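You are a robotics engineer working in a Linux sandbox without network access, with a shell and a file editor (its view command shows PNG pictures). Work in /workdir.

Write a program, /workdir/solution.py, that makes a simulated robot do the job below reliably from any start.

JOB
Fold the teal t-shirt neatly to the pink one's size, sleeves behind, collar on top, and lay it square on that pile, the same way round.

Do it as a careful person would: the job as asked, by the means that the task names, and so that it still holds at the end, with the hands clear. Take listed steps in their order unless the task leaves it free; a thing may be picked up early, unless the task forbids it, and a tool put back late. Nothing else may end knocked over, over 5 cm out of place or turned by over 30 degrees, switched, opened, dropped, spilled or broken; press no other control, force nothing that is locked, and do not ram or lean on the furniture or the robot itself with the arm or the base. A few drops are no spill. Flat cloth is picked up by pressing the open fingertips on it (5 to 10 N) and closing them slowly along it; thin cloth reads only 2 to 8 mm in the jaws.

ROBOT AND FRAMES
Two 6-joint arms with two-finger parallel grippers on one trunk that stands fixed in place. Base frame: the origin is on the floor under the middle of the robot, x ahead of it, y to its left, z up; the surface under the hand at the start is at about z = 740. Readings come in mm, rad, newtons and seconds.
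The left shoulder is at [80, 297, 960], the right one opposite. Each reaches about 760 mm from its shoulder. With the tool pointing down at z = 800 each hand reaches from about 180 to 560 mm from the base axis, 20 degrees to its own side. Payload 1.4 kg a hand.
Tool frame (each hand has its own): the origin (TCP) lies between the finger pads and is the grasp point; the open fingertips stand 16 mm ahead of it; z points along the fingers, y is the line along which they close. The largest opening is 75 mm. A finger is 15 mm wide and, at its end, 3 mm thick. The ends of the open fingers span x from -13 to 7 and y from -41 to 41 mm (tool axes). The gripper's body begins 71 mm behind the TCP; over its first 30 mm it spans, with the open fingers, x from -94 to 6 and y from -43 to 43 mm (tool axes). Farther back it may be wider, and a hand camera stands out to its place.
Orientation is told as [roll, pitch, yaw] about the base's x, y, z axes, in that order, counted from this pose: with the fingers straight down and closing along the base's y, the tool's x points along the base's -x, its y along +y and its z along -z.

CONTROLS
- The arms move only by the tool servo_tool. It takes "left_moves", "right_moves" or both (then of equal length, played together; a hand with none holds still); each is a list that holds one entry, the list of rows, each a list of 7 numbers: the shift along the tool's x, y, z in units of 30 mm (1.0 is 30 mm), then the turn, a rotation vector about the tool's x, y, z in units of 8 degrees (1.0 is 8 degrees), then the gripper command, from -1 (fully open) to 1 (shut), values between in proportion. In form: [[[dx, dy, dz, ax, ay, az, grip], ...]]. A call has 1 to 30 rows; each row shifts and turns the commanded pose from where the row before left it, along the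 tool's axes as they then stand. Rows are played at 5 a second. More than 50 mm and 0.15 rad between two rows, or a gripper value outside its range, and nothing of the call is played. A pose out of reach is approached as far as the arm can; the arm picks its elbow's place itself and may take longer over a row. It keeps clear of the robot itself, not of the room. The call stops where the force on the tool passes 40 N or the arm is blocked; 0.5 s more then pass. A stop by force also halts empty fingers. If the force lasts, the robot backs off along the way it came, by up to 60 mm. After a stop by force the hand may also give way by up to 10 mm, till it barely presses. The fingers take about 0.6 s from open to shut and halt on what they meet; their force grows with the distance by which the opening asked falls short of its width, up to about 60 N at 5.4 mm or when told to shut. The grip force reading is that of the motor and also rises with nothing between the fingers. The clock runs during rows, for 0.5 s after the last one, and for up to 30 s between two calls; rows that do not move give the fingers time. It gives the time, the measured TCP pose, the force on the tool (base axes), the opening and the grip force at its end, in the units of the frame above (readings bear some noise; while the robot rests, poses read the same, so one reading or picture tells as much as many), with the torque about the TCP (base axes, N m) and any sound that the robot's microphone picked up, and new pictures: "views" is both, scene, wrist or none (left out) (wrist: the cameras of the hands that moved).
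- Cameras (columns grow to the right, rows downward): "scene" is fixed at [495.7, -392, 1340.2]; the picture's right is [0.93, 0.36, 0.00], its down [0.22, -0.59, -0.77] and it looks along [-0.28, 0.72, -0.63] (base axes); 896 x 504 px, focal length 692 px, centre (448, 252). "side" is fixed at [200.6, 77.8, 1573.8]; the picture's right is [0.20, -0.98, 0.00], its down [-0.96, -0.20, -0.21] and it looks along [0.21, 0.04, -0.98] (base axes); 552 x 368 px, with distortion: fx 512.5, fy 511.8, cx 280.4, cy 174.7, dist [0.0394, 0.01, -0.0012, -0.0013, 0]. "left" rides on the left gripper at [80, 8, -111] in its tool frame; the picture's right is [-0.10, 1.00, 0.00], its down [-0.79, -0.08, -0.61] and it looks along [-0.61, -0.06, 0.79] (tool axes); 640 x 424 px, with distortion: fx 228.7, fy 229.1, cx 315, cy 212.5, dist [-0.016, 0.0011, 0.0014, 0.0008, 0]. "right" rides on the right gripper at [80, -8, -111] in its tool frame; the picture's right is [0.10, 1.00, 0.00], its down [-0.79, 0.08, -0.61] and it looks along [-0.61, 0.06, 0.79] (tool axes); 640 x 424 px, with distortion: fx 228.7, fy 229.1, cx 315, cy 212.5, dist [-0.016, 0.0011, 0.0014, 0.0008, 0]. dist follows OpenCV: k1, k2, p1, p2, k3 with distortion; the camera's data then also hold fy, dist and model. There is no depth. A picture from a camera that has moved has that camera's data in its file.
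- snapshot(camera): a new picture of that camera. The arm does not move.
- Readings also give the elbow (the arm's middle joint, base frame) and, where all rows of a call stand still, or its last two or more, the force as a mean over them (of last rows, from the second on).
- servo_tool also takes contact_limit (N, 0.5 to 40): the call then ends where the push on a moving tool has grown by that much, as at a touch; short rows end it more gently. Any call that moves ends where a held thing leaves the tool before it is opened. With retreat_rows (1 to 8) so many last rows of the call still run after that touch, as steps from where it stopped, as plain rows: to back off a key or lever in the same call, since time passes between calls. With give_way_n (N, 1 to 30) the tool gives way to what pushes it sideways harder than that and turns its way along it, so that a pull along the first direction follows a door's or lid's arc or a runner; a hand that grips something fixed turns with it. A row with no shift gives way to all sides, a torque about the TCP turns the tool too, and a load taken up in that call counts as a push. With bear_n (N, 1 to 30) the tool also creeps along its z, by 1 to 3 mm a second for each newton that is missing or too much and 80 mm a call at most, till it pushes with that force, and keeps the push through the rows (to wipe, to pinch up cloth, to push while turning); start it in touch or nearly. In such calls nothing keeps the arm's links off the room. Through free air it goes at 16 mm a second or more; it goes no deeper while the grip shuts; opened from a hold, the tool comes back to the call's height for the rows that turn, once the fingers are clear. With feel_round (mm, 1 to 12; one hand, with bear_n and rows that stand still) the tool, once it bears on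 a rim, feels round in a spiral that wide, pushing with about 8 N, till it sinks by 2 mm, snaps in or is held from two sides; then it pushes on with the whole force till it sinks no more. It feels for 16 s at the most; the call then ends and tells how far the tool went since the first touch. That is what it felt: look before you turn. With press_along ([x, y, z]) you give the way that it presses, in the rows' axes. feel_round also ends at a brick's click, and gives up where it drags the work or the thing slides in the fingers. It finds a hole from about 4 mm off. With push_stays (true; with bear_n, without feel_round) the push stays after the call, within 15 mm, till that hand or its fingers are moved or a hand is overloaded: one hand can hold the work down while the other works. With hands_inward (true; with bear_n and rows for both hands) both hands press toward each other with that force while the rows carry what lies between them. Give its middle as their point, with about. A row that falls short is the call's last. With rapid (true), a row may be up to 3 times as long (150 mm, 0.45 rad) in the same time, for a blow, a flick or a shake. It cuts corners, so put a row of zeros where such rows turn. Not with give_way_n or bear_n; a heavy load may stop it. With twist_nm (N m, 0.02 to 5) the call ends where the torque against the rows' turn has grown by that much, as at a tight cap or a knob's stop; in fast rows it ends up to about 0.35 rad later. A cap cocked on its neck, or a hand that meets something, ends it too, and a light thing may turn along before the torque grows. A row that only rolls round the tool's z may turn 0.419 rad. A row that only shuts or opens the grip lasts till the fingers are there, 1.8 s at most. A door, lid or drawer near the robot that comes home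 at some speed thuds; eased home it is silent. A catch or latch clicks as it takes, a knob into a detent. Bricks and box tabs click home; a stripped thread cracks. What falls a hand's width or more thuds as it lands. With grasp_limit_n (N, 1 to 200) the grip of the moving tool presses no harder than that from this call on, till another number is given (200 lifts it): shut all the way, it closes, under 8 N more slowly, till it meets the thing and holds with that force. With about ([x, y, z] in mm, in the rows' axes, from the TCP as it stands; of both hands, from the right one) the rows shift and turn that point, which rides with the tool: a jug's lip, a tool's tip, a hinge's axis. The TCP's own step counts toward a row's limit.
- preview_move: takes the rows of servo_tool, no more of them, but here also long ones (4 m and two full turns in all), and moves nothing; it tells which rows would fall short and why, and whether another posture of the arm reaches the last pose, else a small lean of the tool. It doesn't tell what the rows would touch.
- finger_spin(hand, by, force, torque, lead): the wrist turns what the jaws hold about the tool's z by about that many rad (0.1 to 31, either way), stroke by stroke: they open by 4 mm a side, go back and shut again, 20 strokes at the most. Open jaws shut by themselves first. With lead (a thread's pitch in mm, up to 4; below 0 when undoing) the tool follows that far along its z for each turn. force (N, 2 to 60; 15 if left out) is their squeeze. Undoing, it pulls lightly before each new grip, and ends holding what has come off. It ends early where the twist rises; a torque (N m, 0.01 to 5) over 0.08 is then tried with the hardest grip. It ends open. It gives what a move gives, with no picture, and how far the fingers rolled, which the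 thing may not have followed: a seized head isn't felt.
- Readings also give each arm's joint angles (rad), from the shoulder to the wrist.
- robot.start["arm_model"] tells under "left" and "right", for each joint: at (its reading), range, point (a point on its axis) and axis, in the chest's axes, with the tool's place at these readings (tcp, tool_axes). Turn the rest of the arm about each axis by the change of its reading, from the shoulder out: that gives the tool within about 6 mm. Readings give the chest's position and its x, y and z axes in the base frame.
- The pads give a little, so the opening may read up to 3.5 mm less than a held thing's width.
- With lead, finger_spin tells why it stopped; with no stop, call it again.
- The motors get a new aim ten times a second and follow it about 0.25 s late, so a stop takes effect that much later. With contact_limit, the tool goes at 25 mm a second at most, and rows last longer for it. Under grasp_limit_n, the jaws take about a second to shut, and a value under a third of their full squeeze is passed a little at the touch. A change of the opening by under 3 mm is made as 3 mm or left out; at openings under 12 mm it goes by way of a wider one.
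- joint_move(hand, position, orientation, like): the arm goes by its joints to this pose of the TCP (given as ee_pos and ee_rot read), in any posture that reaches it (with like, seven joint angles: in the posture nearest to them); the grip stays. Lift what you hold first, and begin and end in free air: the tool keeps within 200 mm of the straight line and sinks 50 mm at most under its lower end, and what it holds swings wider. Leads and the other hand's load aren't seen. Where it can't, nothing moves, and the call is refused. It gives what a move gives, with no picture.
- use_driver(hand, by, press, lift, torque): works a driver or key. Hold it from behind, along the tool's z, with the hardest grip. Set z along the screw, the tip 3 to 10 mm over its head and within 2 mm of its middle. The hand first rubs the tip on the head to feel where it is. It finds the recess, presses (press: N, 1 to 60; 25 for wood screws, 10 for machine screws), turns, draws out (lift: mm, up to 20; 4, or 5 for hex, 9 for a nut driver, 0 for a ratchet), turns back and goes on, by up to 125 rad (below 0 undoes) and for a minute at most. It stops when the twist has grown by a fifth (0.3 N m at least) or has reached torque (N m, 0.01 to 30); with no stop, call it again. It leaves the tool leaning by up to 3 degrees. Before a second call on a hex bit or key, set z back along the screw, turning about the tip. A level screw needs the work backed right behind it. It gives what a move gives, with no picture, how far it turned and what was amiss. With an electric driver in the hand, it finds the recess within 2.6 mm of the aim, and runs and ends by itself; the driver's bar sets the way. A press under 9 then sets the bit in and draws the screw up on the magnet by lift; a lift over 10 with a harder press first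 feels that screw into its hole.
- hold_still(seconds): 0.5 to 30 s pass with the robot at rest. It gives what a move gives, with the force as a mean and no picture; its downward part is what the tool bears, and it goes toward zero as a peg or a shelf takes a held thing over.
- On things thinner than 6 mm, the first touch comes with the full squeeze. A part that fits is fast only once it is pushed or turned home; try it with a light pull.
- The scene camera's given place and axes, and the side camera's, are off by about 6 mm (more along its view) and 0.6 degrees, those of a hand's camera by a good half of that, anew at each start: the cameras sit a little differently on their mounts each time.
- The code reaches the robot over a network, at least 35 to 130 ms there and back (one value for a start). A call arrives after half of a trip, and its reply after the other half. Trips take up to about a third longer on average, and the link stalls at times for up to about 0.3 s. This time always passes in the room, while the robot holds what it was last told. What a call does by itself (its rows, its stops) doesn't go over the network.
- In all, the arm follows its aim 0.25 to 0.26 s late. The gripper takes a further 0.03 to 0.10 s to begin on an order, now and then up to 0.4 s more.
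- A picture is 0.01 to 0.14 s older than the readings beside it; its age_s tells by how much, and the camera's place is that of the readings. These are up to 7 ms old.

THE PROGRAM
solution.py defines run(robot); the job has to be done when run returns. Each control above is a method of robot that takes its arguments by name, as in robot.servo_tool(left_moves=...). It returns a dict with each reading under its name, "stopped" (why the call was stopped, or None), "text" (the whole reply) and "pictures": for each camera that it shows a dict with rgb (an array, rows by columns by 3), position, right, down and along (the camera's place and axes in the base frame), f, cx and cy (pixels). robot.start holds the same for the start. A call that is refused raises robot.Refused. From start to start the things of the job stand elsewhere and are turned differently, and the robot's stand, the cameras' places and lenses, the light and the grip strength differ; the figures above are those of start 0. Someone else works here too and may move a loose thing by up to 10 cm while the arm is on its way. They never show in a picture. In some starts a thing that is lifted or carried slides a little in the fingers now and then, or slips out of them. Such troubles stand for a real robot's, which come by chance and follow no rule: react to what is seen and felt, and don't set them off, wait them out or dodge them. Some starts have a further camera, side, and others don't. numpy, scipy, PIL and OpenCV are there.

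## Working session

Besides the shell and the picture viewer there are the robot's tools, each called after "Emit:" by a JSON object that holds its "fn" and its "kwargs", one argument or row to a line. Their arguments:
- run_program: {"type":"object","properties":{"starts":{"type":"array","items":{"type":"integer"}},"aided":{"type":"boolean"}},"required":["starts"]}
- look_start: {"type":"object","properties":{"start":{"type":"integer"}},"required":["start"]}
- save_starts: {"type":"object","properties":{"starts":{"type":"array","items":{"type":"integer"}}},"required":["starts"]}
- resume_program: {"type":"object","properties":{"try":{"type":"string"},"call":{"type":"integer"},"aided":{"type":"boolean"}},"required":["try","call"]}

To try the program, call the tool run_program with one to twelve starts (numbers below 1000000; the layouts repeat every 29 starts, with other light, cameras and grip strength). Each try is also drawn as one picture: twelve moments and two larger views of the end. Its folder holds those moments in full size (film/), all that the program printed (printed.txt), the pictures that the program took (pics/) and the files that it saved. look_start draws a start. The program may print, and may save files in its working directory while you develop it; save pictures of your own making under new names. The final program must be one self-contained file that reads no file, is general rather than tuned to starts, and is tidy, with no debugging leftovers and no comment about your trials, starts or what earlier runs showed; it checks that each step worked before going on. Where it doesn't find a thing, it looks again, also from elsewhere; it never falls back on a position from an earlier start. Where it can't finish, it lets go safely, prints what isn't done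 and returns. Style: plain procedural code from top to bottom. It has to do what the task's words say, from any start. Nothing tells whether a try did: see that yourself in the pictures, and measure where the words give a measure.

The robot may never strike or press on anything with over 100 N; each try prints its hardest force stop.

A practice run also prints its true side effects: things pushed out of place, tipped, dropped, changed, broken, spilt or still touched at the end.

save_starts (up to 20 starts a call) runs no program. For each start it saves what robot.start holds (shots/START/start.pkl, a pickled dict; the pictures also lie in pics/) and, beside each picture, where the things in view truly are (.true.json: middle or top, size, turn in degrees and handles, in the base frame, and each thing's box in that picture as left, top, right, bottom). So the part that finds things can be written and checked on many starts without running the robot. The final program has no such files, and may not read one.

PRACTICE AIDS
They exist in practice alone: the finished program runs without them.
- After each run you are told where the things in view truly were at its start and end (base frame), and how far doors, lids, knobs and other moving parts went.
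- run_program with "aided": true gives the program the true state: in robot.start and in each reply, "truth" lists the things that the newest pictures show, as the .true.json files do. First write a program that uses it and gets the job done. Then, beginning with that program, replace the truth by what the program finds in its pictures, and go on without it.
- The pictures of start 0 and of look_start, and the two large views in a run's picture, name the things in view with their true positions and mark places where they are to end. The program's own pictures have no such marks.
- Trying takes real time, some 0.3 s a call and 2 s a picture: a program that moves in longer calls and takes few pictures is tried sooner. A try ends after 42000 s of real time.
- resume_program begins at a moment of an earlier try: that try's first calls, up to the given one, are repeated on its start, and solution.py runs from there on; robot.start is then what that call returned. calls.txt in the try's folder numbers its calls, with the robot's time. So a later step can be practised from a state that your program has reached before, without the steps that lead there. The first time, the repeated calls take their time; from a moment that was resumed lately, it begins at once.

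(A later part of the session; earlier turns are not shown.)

Emit:
{"fn": "run_program", "kwargs": {
  "starts": [5,26,19,21,25,12,8,18,13,15,28,3],
  "aided": true
}}

```text
start 5: the program ran to its end; ended at 91 s after 37 calls; force stops 0; side effects: none; picture: runs/009_start5/film.png
truly, at the start (base frame, mm): teal t-shirt middle [447.0, 95.0, 742.0], its own corners (two of the hem, then the upper outer ends) [[187.0, 277.0, 742.0], [187.0, -87.0, 743.0], [574.0, -180.0, 743.0], [574.0, 369.0, 743.0]], the middle of its top edge [671.0, 95.0, 742.0], 100% lying open; folded pink t-shirt middle [339.0, -323.0, 771.0], turned -100.0 degrees; folded grey t-shirt middle [337.0, -326.0, 750.0], turned -103.0 degrees
truly, at the end (base frame, mm): teal t-shirt middle [327.0, -321.0, 788.0], its own corners (two of the hem, then the upper outer ends) [[430.0, -267.0, 791.0], [342.0, -437.0, 758.0], [427.0, -426.0, 782.0], [418.0, -246.0, 786.0]], the middle of its top edge [471.0, -322.0, 778.0], 38% lying open; white card box right front ear middle [212.0, -532.0, 741.0], turned to 0.0 degrees (shut 90.0, open 0.0); white card box wall top middle [313.0, -510.0, 741.0], turned to 0.0 degrees (shut 90.0, open 0.0); white card box front wall middle [313.0, -533.0, 741.0], turned to -0.0 degrees (shut 90.0, open 0.0); white card box inner wall middle [313.0, -488.0, 741.0], turned to 0.0 degrees (shut 90.0, open 0.0); white card box right side middle [212.0, -623.0, 741.0], turned to 0.0 degrees (shut 90.0, open 0.0); white card box middle [313.0, -623.0, 741.0], turned 180.0 degrees; white card box right back ear middle [212.0, -713.0, 741.0], turned to 0.0 degrees (shut 90.0, open 0.0); white card box left front ear middle [413.0, -532.0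, 741.0], turned to 0.0 degrees (shut 90.0, open 0.0); white card box back wall middle [313.0, -714.0, 741.0], turned to -0.0 degrees (shut 90.0, open 0.0); white card box left side middle [413.0, -623.0, 741.0], turned to 0.0 degrees (shut 90.0, open 0.0); folded grey t-shirt middle [337.0, -326.0, 750.0], turned -103.0 degrees; brown heat tape middle [483.0, -520.0, 748.0], turned -90.0 degrees; white card box left back ear middle [413.0, -713.0, 741.0], turned to 0.0 degrees (shut 90.0, open 0.0); white card box right lid wing middle [222.0, -802.0, 741.0], turned to 0.0 degrees (shut 90.0, open 0.0); white card box lid middle [313.0, -800.0, 741.0], turned to 0.0 degrees (shut 90.0, open 0.0)
truly, parts that move: white card box inner wall turns from 90 (shut) to 0 (open) degrees: 0 at the start, 0 to 0 on the way, 0 at the end; white card box wall top turns from 90 (shut) to 0 (open) degrees: 0 at the start, 0 to 0 on the way, 0 at the end; white card box front wall turns from 90 (shut) to 0 (open) degrees: -0 at the start, -0 to -0 on the way, -0 at the end; white card box right front ear turns from 90 (shut) to 0 (open) degrees: 0 at the start, 0 to 0 on the way, 0 at the end; white card box left front ear turns from 90 (shut) to 0 (open) degrees: 0 at the start, 0 to 0 on the way, 0 at the end; white card box right side turns from 90 (shut) to 0 (open) degrees: 0 at the start, 0 to 0 on the way, 0 at the end; white card box left side turns from 90 (shut) to 0 (open) degrees: 0 at the start, 0 to 0 on the way, 0 at the end; white card box back wall turns from 90 (shut) to 0 (open) degrees: -0 at the start, -0 to -0 on the way, -0 at the end

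start 26: the program ran to its end; ended at 82 s after 37 calls; force stops 0; side effects: none; picture: runs/009_start26/film.png
truly, at the start (base frame, mm): teal t-shirt middle [447.0, 95.0, 742.0], its own corners (two of the hem, then the upper outer ends) [[187.0, 277.0, 742.0], [187.0, -87.0, 743.0], [574.0, -180.0, 743.0], [574.0, 369.0, 743.0]], the middle of its top edge [671.0, 95.0, 742.0], 100% lying open; folded pink t-shirt middle [360.0, -336.0, 771.0], turned -76.0 degrees; folded grey t-shirt middle [359.0, -327.0, 750.0], turned -79.0 degrees
truly, at the end (base frame, mm): teal t-shirt middle [355.0, -334.0, 787.0], its own corners (two of the hem, then the upper outer ends) [[437.0, -268.0, 792.0], [414.0, -398.0, 783.0], [487.0, -387.0, 781.0], [386.0, -230.0, 783.0]], the middle of its top edge [484.0, -288.0, 768.0], 39% lying open; white card box right front ear middle [212.0, -532.0, 741.0], turned to -0.0 degrees (shut 90.0, open 0.0); white card box wall top middle [313.0, -510.0, 741.0], turned to 0.0 degrees (shut 90.0, open 0.0); white card box front wall middle [313.0, -533.0, 741.0], turned to -0.0 degrees (shut 90.0, open 0.0); white card box inner wall middle [313.0, -488.0, 741.0], turned to 0.0 degrees (shut 90.0, open 0.0); white card box right side middle [212.0, -623.0, 742.0], turned to -0.0 degrees (shut 90.0, open 0.0); white card box middle [313.0, -623.0, 742.0], turned 180.0 degrees; white card box left front ear middle [413.0, -532.0, 741.0], turned to -0.0 degrees (shut 90.0, open 0.0); white card box right back ear middle [212.0, -713.0, 742.0], turned to -0.0 degrees (shut 90.0, open 0.0); white card box back wall middle [313.0, -714.0, 741.0], turned to -0.0 degrees (shut 90.0, open 0.0); white card box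 left side middle [413.0, -623.0, 742.0], turned to -0.0 degrees (shut 90.0, open 0.0); folded grey t-shirt middle [359.0, -327.0, 750.0], turned -79.0 degrees; brown heat tape middle [483.0, -520.0, 748.0], turned -90.0 degrees; blue tin middle [483.0, -610.0, 748.0], turned -90.0 degrees; white card box left back ear middle [413.0, -713.0, 742.0], turned to -0.0 degrees (shut 90.0, open 0.0); white card box right lid wing middle [222.0, -802.0, 741.0], turned to 0.0 degrees (shut 90.0, open 0.0)
truly, parts that move: white card box inner wall turns from 90 (shut) to 0 (open) degrees: 0 at the start, 0 to 0 on the way, 0 at the end; white card box wall top turns from 90 (shut) to 0 (open) degrees: 0 at the start, 0 to 0 on the way, 0 at the end; white card box left front ear turns from 90 (shut) to 0 (open) degrees: 0 at the start, 0 to 0 on the way, -0 at the end; white card box front wall turns from 90 (shut) to 0 (open) degrees: -0 at the start, -0 to -0 on the way, -0 at the end; white card box right front ear turns from 90 (shut) to 0 (open) degrees: 0 at the start, 0 to 0 on the way, -0 at the end; white card box right side turns from 90 (shut) to 0 (open) degrees: 0 at the start, 0 to 0 on the way, -0 at the end; white card box left side turns from 90 (shut) to 0 (open) degrees: 0 at the start, 0 to 0 on the way, -0 at the end; white card box back wall turns from 90 (shut) to 0 (open) degrees: -0 at the start, -0 to -0 on the way, -0 at the end

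start 19: the program ran to its end; ended at 78 s after 37 calls; force stops 0; side effects: none; picture: runs/009_start19/film.png
truly, at the start (base frame, mm): teal t-shirt middle [447.0, 95.0, 742.0], its own corners (two of the hem, then the upper outer ends) [[187.0, 277.0, 742.0], [187.0, -87.0, 743.0], [574.0, -180.0, 743.0], [574.0, 369.0, 743.0]], the middle of its top edge [671.0, 95.0, 742.0], 100% lying open; folded pink t-shirt middle [335.0, -276.0, 771.0], turned -100.0 degrees; folded grey t-shirt middle [333.0, -279.0, 750.0], turned -102.0 degrees
truly, at the end (base frame, mm): teal t-shirt middle [331.0, -272.0, 790.0], its own corners (two of the hem, then the upper outer ends) [[426.0, -263.0, 789.0], [332.0, -387.0, 772.0], [415.0, -349.0, 784.0], [400.0, -233.0, 798.0]], the middle of its top edge [467.0, -279.0, 767.0], 37% lying open; white card box right front ear middle [212.0, -532.0, 741.0], turned to 0.0 degrees (shut 90.0, open 0.0); white card box wall top middle [313.0, -510.0, 741.0], turned to 0.0 degrees (shut 90.0, open 0.0); white card box front wall middle [313.0, -533.0, 741.0], turned to -0.0 degrees (shut 90.0, open 0.0); white card box inner wall middle [313.0, -488.0, 741.0], turned to 0.0 degrees (shut 90.0, open 0.0); white card box right side middle [212.0, -623.0, 741.0], turned to 0.0 degrees (shut 90.0, open 0.0); white card box middle [313.0, -623.0, 741.0], turned 180.0 degrees; white card box left front ear middle [413.0, -532.0, 741.0], turned to 0.0 degrees (shut 90.0, open 0.0); white card box right back ear middle [212.0, -713.0, 741.0], turned to 0.0 degrees (shut 90.0, open 0.0); white card box back wall middle [313.0, -714.0, 741.0], turned to -0.0 degrees (shut 90.0, open 0.0); white card box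 left side middle [413.0, -623.0, 741.0], turned to 0.0 degrees (shut 90.0, open 0.0); brown heat tape middle [483.0, -520.0, 748.0], turned -90.0 degrees; folded grey t-shirt middle [333.0, -279.0, 750.0], turned -102.0 degrees; blue tin middle [483.0, -610.0, 748.0], turned -90.0 degrees; white card box left back ear middle [413.0, -713.0, 741.0], turned to 0.0 degrees (shut 90.0, open 0.0); white card box right lid wing middle [222.0, -802.0, 741.0], turned to 0.0 degrees (shut 90.0, open 0.0)
truly, parts that move: white card box inner wall turns from 90 (shut) to 0 (open) degrees: 0 at the start, 0 to 0 on the way, 0 at the end; white card box wall top turns from 90 (shut) to 0 (open) degrees: 0 at the start, 0 to 0 on the way, 0 at the end; white card box front wall turns from 90 (shut) to 0 (open) degrees: -0 at the start, -0 to -0 on the way, -0 at the end; white card box right front ear turns from 90 (shut) to 0 (open) degrees: 0 at the start, 0 to 0 on the way, 0 at the end; white card box left front ear turns from 90 (shut) to 0 (open) degrees: 0 at the start, 0 to 0 on the way, 0 at the end; white card box right side turns from 90 (shut) to 0 (open) degrees: 0 at the start, 0 to 0 on the way, 0 at the end; white card box left side turns from 90 (shut) to 0 (open) degrees: 0 at the start, 0 to 0 on the way, 0 at the end; white card box back wall turns from 90 (shut) to 0 (open) degrees: -0 at the start, -0 to -0 on the way, -0 at the end

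start 21: the program ran to its end; ended at 93 s after 37 calls; force stops 0; side effects: none; picture: runs/009_start21/film.png
truly, at the start (base frame, mm): teal t-shirt middle [447.0, 95.0, 742.0], its own corners (two of the hem, then the upper outer ends) [[187.0, 277.0, 742.0], [187.0, -87.0, 743.0], [574.0, -180.0, 743.0], [574.0, 369.0, 743.0]], the middle of its top edge [671.0, 95.0, 742.0], 100% lying open; folded pink t-shirt middle [396.0, -340.0, 771.0], turned -78.0 degrees; folded grey t-shirt middle [396.0, -330.0, 750.0], turned -80.0 degrees
truly, at the end (base frame, mm): teal t-shirt middle [380.0, -338.0, 786.0], its own corners (two of the hem, then the upper outer ends) [[436.0, -225.0, 790.0], [442.0, -436.0, 777.0], [491.0, -376.0, 782.0], [452.0, -250.0, 783.0]], the middle of its top edge [515.0, -278.0, 768.0], 38% lying open; white card box right front ear middle [212.0, -532.0, 741.0], turned to 0.0 degrees (shut 90.0, open 0.0); white card box wall top middle [313.0, -510.0, 741.0], turned to 0.0 degrees (shut 90.0, open 0.0); white card box front wall middle [313.0, -533.0, 741.0], turned to -0.0 degrees (shut 90.0, open 0.0); white card box inner wall middle [313.0, -488.0, 741.0], turned to 0.0 degrees (shut 90.0, open 0.0); white card box right side middle [212.0, -623.0, 741.0], turned to 0.0 degrees (shut 90.0, open 0.0); white card box middle [313.0, -623.0, 741.0], turned 180.0 degrees; white card box left front ear middle [413.0, -532.0, 741.0], turned to 0.0 degrees (shut 90.0, open 0.0); white card box right back ear middle [212.0, -713.0, 741.0], turned to 0.0 degrees (shut 90.0, open 0.0); white card box left side middle [413.0, -623.0, 741.0], turned to 0.0 degrees (shut 90.0, open 0.0); white card box back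 wall middle [313.0, -714.0, 741.0], turned to -0.0 degrees (shut 90.0, open 0.0); folded grey t-shirt middle [396.0, -330.0, 750.0], turned -80.0 degrees; brown heat tape middle [483.0, -520.0, 748.0], turned -90.0 degrees; blue tin middle [483.0, -610.0, 748.0], turned -90.0 degrees; white card box left back ear middle [413.0, -713.0, 741.0], turned to 0.0 degrees (shut 90.0, open 0.0); white card box right lid wing middle [222.0, -802.0, 741.0], turned to 0.0 degrees (shut 90.0, open 0.0)
truly, parts that move: white card box inner wall turns from 90 (shut) to 0 (open) degrees: 0 at the start, 0 to 0 on the way, 0 at the end; white card box wall top turns from 90 (shut) to 0 (open) degrees: 0 at the start, 0 to 0 on the way, 0 at the end; white card box left front ear turns from 90 (shut) to 0 (open) degrees: 0 at the start, 0 to 0 on the way, 0 at the end; white card box front wall turns from 90 (shut) to 0 (open) degrees: -0 at the start, -0 to -0 on the way, -0 at the end; white card box right front ear turns from 90 (shut) to 0 (open) degrees: 0 at the start, 0 to 0 on the way, 0 at the end; white card box right side turns from 90 (shut) to 0 (open) degrees: 0 at the start, 0 to 0 on the way, 0 at the end; white card box left side turns from 90 (shut) to 0 (open) degrees: 0 at the start, 0 to 0 on the way, 0 at the end; white card box back wall turns from 90 (shut) to 0 (open) degrees: -0 at the start, -0 to -0 on the way, -0 at the end

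start 25: the program ran to its end; ended at 97 s after 38 calls; force stops 0; side effects: none; picture: runs/009_start25/film.png
truly, at the start (base frame, mm): teal t-shirt middle [524.0, 132.0, 742.0], its own corners (two of the hem, then the upper outer ends) [[276.0, 331.0, 742.0], [253.0, -33.0, 743.0], [633.0, -150.0, 743.0], [668.0, 398.0, 743.0]], the middle of its top edge [748.0, 118.0, 742.0], 100% lying open; folded pink t-shirt middle [442.0, -330.0, 771.0], turned -97.0 degrees; folded grey t-shirt middle [440.0, -333.0, 750.0], turned -100.0 degrees
truly, at the end (base frame, mm): teal t-shirt middle [434.0, -344.0, 788.0], its own corners (two of the hem, then the upper outer ends) [[536.0, -295.0, 799.0], [455.0, -433.0, 783.0], [492.0, -459.0, 741.0], [522.0, -309.0, 790.0]], the middle of its top edge [560.0, -345.0, 780.0], 37% lying open; white card box right front ear middle [262.0, -532.0, 741.0], turned to 0.0 degrees (shut 90.0, open 0.0); white card box right side middle [262.0, -623.0, 741.0], turned to 0.0 degrees (shut 90.0, open 0.0); white card box front wall middle [363.0, -533.0, 741.0], turned to -0.0 degrees (shut 90.0, open 0.0); white card box wall top middle [363.0, -510.0, 741.0], turned to 0.0 degrees (shut 90.0, open 0.0); white card box inner wall middle [363.0, -488.0, 741.0], turned to 0.0 degrees (shut 90.0, open 0.0); white card box middle [363.0, -623.0, 741.0], turned 180.0 degrees; white card box right back ear middle [262.0, -713.0, 741.0], turned to 0.0 degrees (shut 90.0, open 0.0); white card box back wall middle [363.0, -714.0, 741.0], turned to -0.0 degrees (shut 90.0, open 0.0); white card box left front ear middle [463.0, -532.0, 741.0], turned to 0.0 degrees (shut 90.0, open 0.0); white card box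 left side middle [463.0, -623.0, 741.0], turned to 0.0 degrees (shut 90.0, open 0.0); folded pink t-shirt middle [442.0, -330.0, 771.0], turned -97.0 degrees; white card box right lid wing middle [272.0, -802.0, 741.0], turned to 0.0 degrees (shut 90.0, open 0.0); folded grey t-shirt middle [440.0, -333.0, 750.0], turned -100.0 degrees; white card box left back ear middle [463.0, -713.0, 741.0], turned to 0.0 degrees (shut 90.0, open 0.0); white card box lid middle [363.0, -800.0, 741.0], turned to 0.0 degrees (shut 90.0, open 0.0)
truly, parts that move: white card box inner wall turns from 90 (shut) to 0 (open) degrees: 0 at the start, 0 to 0 on the way, 0 at the end; white card box wall top turns from 90 (shut) to 0 (open) degrees: 0 at the start, 0 to 0 on the way, 0 at the end; white card box right front ear turns from 90 (shut) to 0 (open) degrees: 0 at the start, 0 to 0 on the way, 0 at the end; white card box front wall turns from 90 (shut) to 0 (open) degrees: -0 at the start, -0 to -0 on the way, -0 at the end; white card box left front ear turns from 90 (shut) to 0 (open) degrees: 0 at the start, 0 to 0 on the way, 0 at the end; white card box right side turns from 90 (shut) to 0 (open) degrees: 0 at the start, 0 to 0 on the way, 0 at the end; white card box left side turns from 90 (shut) to 0 (open) degrees: 0 at the start, 0 to 0 on the way, 0 at the end; white card box right back ear turns from 90 (shut) to 0 (open) degrees: 0 at the start, 0 to 0 on the way, 0 at the end

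start 12: the program ran to its end; ended at 89 s after 37 calls; force stops 0; side effects: none; picture: runs/009_start12/film.png
truly, at the start (base frame, mm): teal t-shirt middle [447.0, 95.0, 742.0], its own corners (two of the hem, then the upper outer ends) [[187.0, 277.0, 742.0], [187.0, -87.0, 743.0], [574.0, -179.0, 743.0], [574.0, 369.0, 743.0]], the middle of its top edge [671.0, 95.0, 742.0], 100% lying open; folded pink t-shirt middle [310.0, -289.0, 771.0], turned -90.0 degrees; folded grey t-shirt middle [308.0, -287.0, 750.0], turned -93.0 degrees
truly, at the end (base frame, mm): teal t-shirt middle [291.0, -289.0, 796.0], its own corners (two of the hem, then the upper outer ends) [[379.0, -221.0, 799.0], [359.0, -327.0, 797.0], [330.0, -288.0, 786.0], [383.0, -249.0, 788.0]], the middle of its top edge [418.0, -300.0, 783.0], 31% lying open; white card box right front ear middle [213.0, -532.0, 741.0], turned to 0.0 degrees (shut 90.0, open 0.0); white card box right side middle [212.0, -623.0, 741.0], turned to 0.0 degrees (shut 90.0, open 0.0); white card box front wall middle [313.0, -533.0, 741.0], turned to -0.0 degrees (shut 90.0, open 0.0); white card box wall top middle [313.0, -510.0, 741.0], turned to 0.0 degrees (shut 90.0, open 0.0); white card box inner wall middle [313.0, -488.0, 741.0], turned to 0.0 degrees (shut 90.0, open 0.0); white card box middle [313.0, -623.0, 741.0], turned -180.0 degrees; white card box right back ear middle [213.0, -713.0, 741.0], turned to 0.0 degrees (shut 90.0, open 0.0); white card box left front ear middle [413.0, -532.0, 741.0], turned to 0.0 degrees (shut 90.0, open 0.0); white card box back wall middle [313.0, -714.0, 741.0], turned to -0.0 degrees (shut 90.0, open 0.0); white card box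 left side middle [414.0, -623.0, 741.0], turned to 0.0 degrees (shut 90.0, open 0.0); folded pink t-shirt middle [310.0, -289.0, 771.0], turned -90.0 degrees; folded grey t-shirt middle [308.0, -287.0, 750.0], turned -93.0 degrees; brown heat tape middle [483.0, -520.0, 748.0], turned -90.0 degrees; white card box left back ear middle [413.0, -713.0, 741.0], turned to 0.0 degrees (shut 90.0, open 0.0); white card box right lid wing middle [222.0, -802.0, 741.0], turned to 0.0 degrees (shut 90.0, open 0.0)
truly, parts that move: white card box inner wall turns from 90 (shut) to 0 (open) degrees: 0 at the start, 0 to 0 on the way, 0 at the end; white card box wall top turns from 90 (shut) to 0 (open) degrees: 0 at the start, 0 to 0 on the way, 0 at the end; white card box front wall turns from 90 (shut) to 0 (open) degrees: -0 at the start, -0 to -0 on the way, -0 at the end; white card box right front ear turns from 90 (shut) to 0 (open) degrees: 0 at the start, 0 to 0 on the way, 0 at the end; white card box left front ear turns from 90 (shut) to 0 (open) degrees: 0 at the start, 0 to 0 on the way, 0 at the end; white card box right side turns from 90 (shut) to 0 (open) degrees: 0 at the start, 0 to 0 on the way, 0 at the end; white card box left side turns from 90 (shut) to 0 (open) degrees: 0 at the start, 0 to 0 on the way, 0 at the end; white card box back wall turns from 90 (shut) to 0 (open) degrees: -0 at the start, -0 to -0 on the way, -0 at the end

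start 8: the program ran to its end; ended at 90 s after 37 calls; force stops 0; side effects: none; picture: runs/009_start8/film.png
truly, at the start (base frame, mm): teal t-shirt middle [506.0, 202.0, 742.0], its own corners (two of the hem, then the upper outer ends) [[248.0, 386.0, 742.0], [245.0, 22.0, 743.0], [630.0, -74.0, 743.0], [635.0, 475.0, 743.0]], the middle of its top edge [730.0, 200.0, 742.0], 100% lying open; folded pink t-shirt middle [404.0, -269.0, 771.0], turned -92.0 degrees; folded grey t-shirt middle [401.0, -268.0, 750.0], turned -94.0 degrees
truly, at the end (base frame, mm): teal t-shirt middle [390.0, -259.0, 786.0], its own corners (two of the hem, then the upper outer ends) [[469.0, -169.0, 790.0], [431.0, -379.0, 761.0], [481.0, -318.0, 788.0], [466.0, -155.0, 752.0]], the middle of its top edge [533.0, -265.0, 773.0], 39% lying open; white card box right front ear middle [262.0, -482.0, 741.0], turned to 0.0 degrees (shut 90.0, open 0.0); white card box right side middle [262.0, -573.0, 741.0], turned to 0.0 degrees (shut 90.0, open 0.0); white card box front wall middle [363.0, -483.0, 741.0], turned to -0.0 degrees (shut 90.0, open 0.0); white card box wall top middle [363.0, -460.0, 741.0], turned to 0.0 degrees (shut 90.0, open 0.0); white card box middle [363.0, -573.0, 741.0], turned 180.0 degrees; white card box right back ear middle [262.0, -663.0, 741.0], turned to 0.0 degrees (shut 90.0, open 0.0); white card box inner wall middle [363.0, -438.0, 741.0], turned to 0.0 degrees (shut 90.0, open 0.0); white card box back wall middle [363.0, -664.0, 741.0], turned to -0.0 degrees (shut 90.0, open 0.0); white card box right lid wing middle [272.0, -752.0, 741.0], turned to 0.0 degrees (shut 90.0, open 0.0); white card box left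 front ear middle [463.0, -482.0, 741.0], turned to 0.0 degrees (shut 90.0, open 0.0); white card box left side middle [463.0, -573.0, 741.0], turned to 0.0 degrees (shut 90.0, open 0.0); white card box lid middle [363.0, -750.0, 741.0], turned to 0.0 degrees (shut 90.0, open 0.0); white card box left back ear middle [463.0, -663.0, 741.0], turned to 0.0 degrees (shut 90.0, open 0.0); folded grey t-shirt middle [401.0, -268.0, 750.0], turned -94.0 degrees; brown heat tape middle [533.0, -470.0, 748.0], turned -90.0 degrees
truly, parts that move: white card box inner wall turns from 90 (shut) to 0 (open) degrees: 0 at the start, 0 to 0 on the way, 0 at the end; white card box wall top turns from 90 (shut) to 0 (open) degrees: 0 at the start, 0 to 0 on the way, 0 at the end; white card box right front ear turns from 90 (shut) to 0 (open) degrees: 0 at the start, 0 to 0 on the way, 0 at the end; white card box front wall turns from 90 (shut) to 0 (open) degrees: -0 at the start, -0 to -0 on the way, -0 at the end; white card box left front ear turns from 90 (shut) to 0 (open) degrees: 0 at the start, 0 to 0 on the way, 0 at the end; white card box left side turns from 90 (shut) to 0 (open) degrees: 0 at the start, 0 to 0 on the way, 0 at the end; white card box right side turns from 90 (shut) to 0 (open) degrees: 0 at the start, 0 to 0 on the way, 0 at the end; white card box right back ear turns from 90 (shut) to 0 (open) degrees: 0 at the start, 0 to 0 on the way, 0 at the end

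start 18: the program ran to its end; ended at 150 s after 46 calls; force stops 0; side effects: none; picture: runs/009_start18/film.png
truly, at the start (base frame, mm): teal t-shirt middle [489.0, 184.0, 742.0], its own corners (two of the hem, then the upper outer ends) [[245.0, 387.0, 742.0], [215.0, 24.0, 743.0], [593.0, -100.0, 743.0], [638.0, 447.0, 743.0]], the middle of its top edge [712.0, 166.0, 742.0], 100% lying open; folded pink t-shirt middle [388.0, -283.0, 771.0], turned -85.0 degrees; folded grey t-shirt middle [389.0, -276.0, 750.0], turned -88.0 degrees
truly, at the end (base frame, mm): teal t-shirt middle [453.0, 165.0, 745.0], its own corners (two of the hem, then the upper outer ends) [[295.0, 379.0, 742.0], [230.0, 25.0, 749.0], [527.0, -113.0, 742.0], [544.0, 420.0, 742.0]], the middle of its top edge [643.0, 149.0, 742.0], 84% lying open; folded grey t-shirt middle [389.0, -276.0, 750.0], turned -88.0 degrees; folded pink t-shirt middle [388.0, -283.0, 771.0], turned -85.0 degrees
truly, parts that move: white card box inner wall turns from 90 (shut) to 0 (open) degrees: 0 at the start, 0 to 0 on the way, 0 at the end; white card box wall top turns from 90 (shut) to 0 (open) degrees: 0 at the start, 0 to 0 on the way, 0 at the end; white card box left front ear turns from 90 (shut) to 0 (open) degrees: 0 at the start, 0 to 0 on the way, 0 at the end; white card box front wall turns from 90 (shut) to 0 (open) degrees: -0 at the start, -0 to -0 on the way, -0 at the end; white card box right front ear turns from 90 (shut) to 0 (open) degrees: 0 at the start, 0 to 0 on the way, 0 at the end; white card box left side turns from 90 (shut) to 0 (open) degrees: 0 at the start, 0 to 0 on the way, 0 at the end

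start 13: the program ran to its end; ended at 132 s after 46 calls; force stops 0; side effects: none; picture: runs/009_start13/film.png
truly, at the start (base frame, mm): teal t-shirt middle [473.0, 185.0, 742.0], its own corners (two of the hem, then the upper outer ends) [[210.0, 363.0, 742.0], [217.0, -2.0, 743.0], [605.0, -87.0, 743.0], [595.0, 462.0, 743.0]], the middle of its top edge [697.0, 189.0, 742.0], 100% lying open; folded pink t-shirt middle [500.0, -288.0, 771.0], turned -84.0 degrees; folded grey t-shirt middle [500.0, -281.0, 750.0], turned -86.0 degrees
truly, at the end (base frame, mm): teal t-shirt middle [445.0, 171.0, 745.0], its own corners (two of the hem, then the upper outer ends) [[230.0, 351.0, 742.0], [242.0, -2.0, 742.0], [558.0, -93.0, 741.0], [505.0, 428.0, 741.0]], the middle of its top edge [649.0, 181.0, 742.0], 87% lying open; folded grey t-shirt middle [500.0, -281.0, 750.0], turned -86.0 degrees; folded pink t-shirt middle [500.0, -288.0, 771.0], turned -84.0 degrees; white card box inner wall middle [363.0, -438.0, 741.0], turned to 0.0 degrees (shut 90.0, open 0.0)
truly, parts that move: white card box inner wall turns from 90 (shut) to 0 (open) degrees: 0 at the start, 0 to 0 on the way, 0 at the end; white card box wall top turns from 90 (shut) to 0 (open) degrees: 0 at the start, 0 to 0 on the way, 0 at the end; white card box front wall turns from 90 (shut) to 0 (open) degrees: -0 at the start, -0 to -0 on the way, -0 at the end; white card box right front ear turns from 90 (shut) to 0 (open) degrees: 0 at the start, 0 to 0 on the way, 0 at the end; white card box left side turns from 90 (shut) to 0 (open) degrees: 0 at the start, 0 to 0 on the way, 0 at the end

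start 15: the program ran to its end; ended at 143 s after 46 calls; force stops 0; side effects: none; picture: runs/009_start15/film.png
truly, at the start (base frame, mm): teal t-shirt middle [434.0, 184.0, 742.0], its own corners (two of the hem, then the upper outer ends) [[174.0, 366.0, 742.0], [175.0, 1.0, 743.0], [561.0, -90.0, 743.0], [561.0, 458.0, 743.0]], the middle of its top edge [658.0, 184.0, 742.0], 100% lying open; folded pink t-shirt middle [359.0, -287.0, 771.0], turned -97.0 degrees; folded grey t-shirt middle [356.0, -289.0, 750.0], turned -99.0 degrees
truly, at the end (base frame, mm): teal t-shirt middle [403.0, 180.0, 746.0], its own corners (two of the hem, then the upper outer ends) [[256.0, 372.0, 744.0], [183.0, 21.0, 742.0], [510.0, -76.0, 741.0], [441.0, 436.0, 742.0]], the middle of its top edge [597.0, 198.0, 742.0], 80% lying open; folded grey t-shirt middle [356.0, -289.0, 750.0], turned -99.0 degrees; folded pink t-shirt middle [359.0, -287.0, 771.0], turned -97.0 degrees
truly, parts that move: white card box left front ear turns from 90 (shut) to 0 (open) degrees: 0 at the start, 0 to 0 on the way, 0 at the end; white card box front wall turns from 90 (shut) to 0 (open) degrees: -0 at the start, -0 to -0 on the way, -0 at the end

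start 28: the program ran to its end; ended at 134 s after 46 calls; force stops 0; side effects: none; picture: runs/009_start28/film.png
truly, at the start (base frame, mm): teal t-shirt middle [492.0, 179.0, 742.0], its own corners (two of the hem, then the upper outer ends) [[234.0, 363.0, 742.0], [231.0, -1.0, 743.0], [616.0, -97.0, 743.0], [621.0, 452.0, 743.0]], the middle of its top edge [716.0, 177.0, 742.0], 100% lying open; folded pink t-shirt middle [460.0, -272.0, 771.0], turned -91.0 degrees; folded grey t-shirt middle [457.0, -270.0, 750.0], turned -93.0 degrees
truly, at the end (base frame, mm): teal t-shirt middle [465.0, 178.0, 744.0], its own corners (two of the hem, then the upper outer ends) [[250.0, 359.0, 745.0], [237.0, 0.0, 749.0], [581.0, -88.0, 741.0], [545.0, 444.0, 741.0]], the middle of its top edge [675.0, 187.0, 742.0], 92% lying open; folded grey t-shirt middle [457.0, -270.0, 750.0], turned -93.0 degrees; folded pink t-shirt middle [460.0, -272.0, 771.0], turned -91.0 degrees; white card box inner wall middle [363.0, -438.0, 741.0], turned to 0.0 degrees (shut 90.0, open 0.0)
truly, parts that move: white card box inner wall turns from 90 (shut) to 0 (open) degrees: 0 at the start, 0 to 0 on the way, 0 at the end; white card box wall top turns from 90 (shut) to 0 (open) degrees: 0 at the start, 0 to 0 on the way, 0 at the end; white card box left front ear turns from 90 (shut) to 0 (open) degrees: 0 at the start, 0 to 0 on the way, 0 at the end; white card box front wall turns from 90 (shut) to 0 (open) degrees: -0 at the start, -0 to -0 on the way, -0 at the end; white card box right front ear turns from 90 (shut) to 0 (open) degrees: 0 at the start, 0 to 0 on the way, 0 at the end

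start 3: the program ran to its end; ended at 128 s after 46 calls; force stops 0; side effects: none; picture: runs/009_start3/film.png
truly, at the start (base frame, mm): teal t-shirt middle [451.0, 185.0, 742.0], its own corners (two of the hem, then the upper outer ends) [[183.0, 354.0, 742.0], [201.0, -10.0, 743.0], [592.0, -82.0, 742.0], [564.0, 466.0, 743.0]], the middle of its top edge [675.0, 197.0, 742.0], 100% lying open; folded pink t-shirt middle [388.0, -301.0, 771.0], turned -100.0 degrees; folded grey t-shirt middle [386.0, -303.0, 750.0], turned -102.0 degrees; white card box inner wall middle [313.0, -438.0, 741.0], turned to 0.0 degrees (shut 90.0, open 0.0)
truly, at the end (base frame, mm): teal t-shirt middle [426.0, 172.0, 745.0], its own corners (two of the hem, then the upper outer ends) [[204.0, 333.0, 742.0], [234.0, -24.0, 750.0], [557.0, -74.0, 741.0], [465.0, 431.0, 741.0]], the middle of its top edge [633.0, 202.0, 742.0], 88% lying open; folded grey t-shirt middle [386.0, -303.0, 750.0], turned -102.0 degrees; folded pink t-shirt middle [388.0, -301.0, 771.0], turned -100.0 degrees
truly, parts that move: white card box inner wall turns from 90 (shut) to 0 (open) degrees: 0 at the start, 0 to 0 on the way, 0 at the end; white card box front wall turns from 90 (shut) to 0 (open) degrees: -0 at the start, -0 to -0 on the way, -0 at the end; white card box right front ear turns from 90 (shut) to 0 (open) degrees: 0 at the start, 0 to 0 on the way, 0 at the end; white card box wall top turns from 90 (shut) to 0 (open) degrees: 0 at the start, 0 to 0 on the way, 0 at the end; white card box left front ear turns from 90 (shut) to 0 (open) degrees: 0 at the start, 0 to 0 on the way, 0 at the end
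```

```bash
cd /workdir; ls; ls runs | tail -30; cat src/a_head.py src/b_kin.py
```

```text
dev
pics
runs
shots
solution.py
src
start0
summ.py
006_start26
006_start5
007_start0
007_start19
007_start21
007_start26
008_start12
008_start13
008_start15
008_start18
008_start19
008_start21
008_start25
008_start26
008_start28
008_start3
008_start5
008_start8
009_start12
009_start13
009_start15
009_start18
009_start19
009_start21
009_start25
009_start26
009_start28
009_start3
009_start5
009_start8
import cv2
import numpy as np
from scipy.optimize import least_squares
from scipy.spatial.transform import Rotation as Rot, Slerp

LEFT, RIGHT = HANDS = ('left', 'right')
SIDE = {LEFT: 1.0, RIGHT: -1.0}
DOWN = np.diag([-1.0, 1.0, -1.0])       # tool axes with the fingers straight down
TIP = 16.0                              # fingertips ahead of the TCP
TABLE = 740.0


# ---------------------------------------------------------------- arm geometry

def heading(degrees):
    return np.array([np.cos(np.radians(degrees)), np.sin(np.radians(degrees))])


def tool_axes(yaw, tilt):
    """Tool turned by yaw about the vertical, its fingers pointing ahead by tilt, both tips level."""
    return Rot.from_euler('ZY', [yaw, -tilt], degrees=True).as_matrix() @ DOWN


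def room(hand, tip, axes):
    """How far (about in rad) each of these tool axes, with the fingertips at tip, is from the arm's limits."""
    x, z = axes[:, :, 0], axes[:, :, 2]
    wrist = tip - (166 + TIP) * z - 44 * x - [60, 300 * SIDE[hand], 960]
    turn = np.arctan2(wrist[:, 1], wrist[:, 0])
    out = np.c_[np.cos(turn), np.sin(turn), 0 * turn]
    sideways = np.arcsin(np.clip(np.cross(out, z)[:, 2], -1, 1))
    pitch = np.arctan2((z * out).sum(1), z[:, 2]) % (2 * np.pi)
    ahead = (wrist * out).sum(1) - 20 - 74 * np.sin(pitch)
    up = wrist[:, 2] - 74 * np.cos(pitch)
    stretch = (ahead ** 2 + up ** 2 - 264 ** 2 - 252.3 ** 2) / (2 * 264 * 252.3)
    bend = np.arccos(np.clip(stretch, -1, 1))
    shoulder = np.arctan2(ahead, up) - np.arctan2(252.3 * np.sin(bend), 264 + 252.3 * np.cos(bend))
    nod = pitch - shoulder - bend - 0.24
    front = np.cos(pitch)[:, None] * out - np.sin(pitch)[:, None] * [0, 0, 1]
    roll = np.arctan2((np.cross(front, x) * z).sum(1), (front * x).sum(1))
    joints = [3 * (0.97 - stretch), 2.76 - bend, 1.5 - abs(nod), 1.45 - abs(sideways), 2.0 - abs(roll)]
    bulk = np.array([[80, 0, -127], [-75, 20, -101], [-75, -20, -101], [-10, 25, -101], [-10, -25, -101]])
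    points = tip + np.einsum('nij,kj->nki', axes, bulk)
    stand = np.maximum(points[..., 0] - 182, points[..., 2] - 865) - [8, 31, 31, 23, 23]
    return np.min(joints + [stand.min(1) / 100], axis=0)


def posture(hand, tip, yaw, tilt, before):
    """Tool axes within reach that are nearest to yaw and tilt: leaned along the arm and turned as little as may be."""
    wanted = tool_axes(yaw, tilt)
    if room(hand, tip, wanted[None])[0] > 0.03:
        return wanted
    lean, sway, turn = (a.ravel() for a in np.meshgrid(np.arange(-20, 96, 3.0), np.arange(-24, 25, 6.0), np.arange(-48, 49, 8.0)))
    x, y = (tip[:2] - [60, 300 * SIDE[hand]]) / np.hypot(tip[0] - 60, tip[1] - 300 * SIDE[hand])
    axes = (Rot.from_rotvec(np.outer(lean, [y, -x, 0]) + np.outer(sway, [x, y, 0]), degrees=True)
            * Rot.from_rotvec(np.outer(turn, [0, 0, 1]), degrees=True)).as_matrix() @ wanted
    jump = np.degrees(np.arccos(np.clip((np.einsum('nij,ij->n', axes, before) - 1) / 2, -1, 1)))
    cost = lean ** 2 + 2 * sway ** 2 + 2 * turn ** 2 + jump ** 2 + 1e6 * np.maximum(0.03 - room(hand, tip, axes), 0)
    return axes[cost.argmin()]


def tip_pose(rig, hand):
    """Where the fingertips are read to be, and the tool's axes."""
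    axes = Rot.from_euler('xyz', rig['now'][hand + '_ee_rot']).as_matrix() @ DOWN
    return np.array(rig['now'][hand + '_ee_pos']) + TIP * axes[:, 2], axes


def grip_value(opening):
    return float(np.clip(1 - opening / 37.5, -1, 1))


def plan(rig, keys, speed):
    """Poses, row by row, through keys; each key maps the hands that move to (x, y, z, yaw, tilt) of their tips."""
    hands = list(keys[0])
    tips = {h: [tip_pose(rig, h)[0]] for h in hands}
    axes = {h: [tip_pose(rig, h)[1]] for h in hands}
    last = {h: np.r_[tips[h][0], rig['aim'][h][3:]] for h in hands}
    for key in keys:
        change = {h: np.array(key[h], float) - last[h] for h in hands}
        steps = int(max(np.abs(change[h] * [1, 1, 1, 2, 2]).max() for h in hands) / 35) + 1
        for h in hands:
            for share in np.arange(1, steps + 1) / steps:
                aim = last[h] + share * change[h]
                tips[h].append(aim[:3])
                axes[h].append(posture(h, aim[:3], aim[3], aim[4], axes[h][-1]))
            last[h] = np.array(key[h], float)
    turns = {h: Rot.from_matrix(axes[h]) for h in hands}
    effort = np.max([np.linalg.norm(np.diff(tips[h], axis=0), axis=1) / (speed / 5) for h in hands]
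                    + [(turns[h][:-1].inv() * turns[h][1:]).magnitude() / 0.13 for h in hands], axis=0)
    clock = np.r_[0, np.cumsum(effort + 1e-6)]
    pace = np.r_[0, 0.5, np.ones(int(clock[-1])), 0.5]
    times = np.minimum(np.cumsum(pace) / pace.sum(), 1) * clock[-1]
    rig['aim'].update(last)
    return {h: (np.array([np.interp(times, clock, c) for c in np.transpose(tips[h])]).T,
                Slerp(clock, turns[h])(times).as_matrix()) for h in hands}


def rows_along(tips, axes, opening):
    shifts = np.einsum('nij,ni->nj', axes[:-1], np.diff(tips - TIP * axes[:, :, 2], axis=0)) / 30
    turns = Rot.from_matrix(axes[:-1].transpose(0, 2, 1) @ axes[1:]).as_rotvec(degrees=True) / 8
    return np.c_[shifts, turns, np.full(len(shifts), grip_value(opening))].tolist()
```

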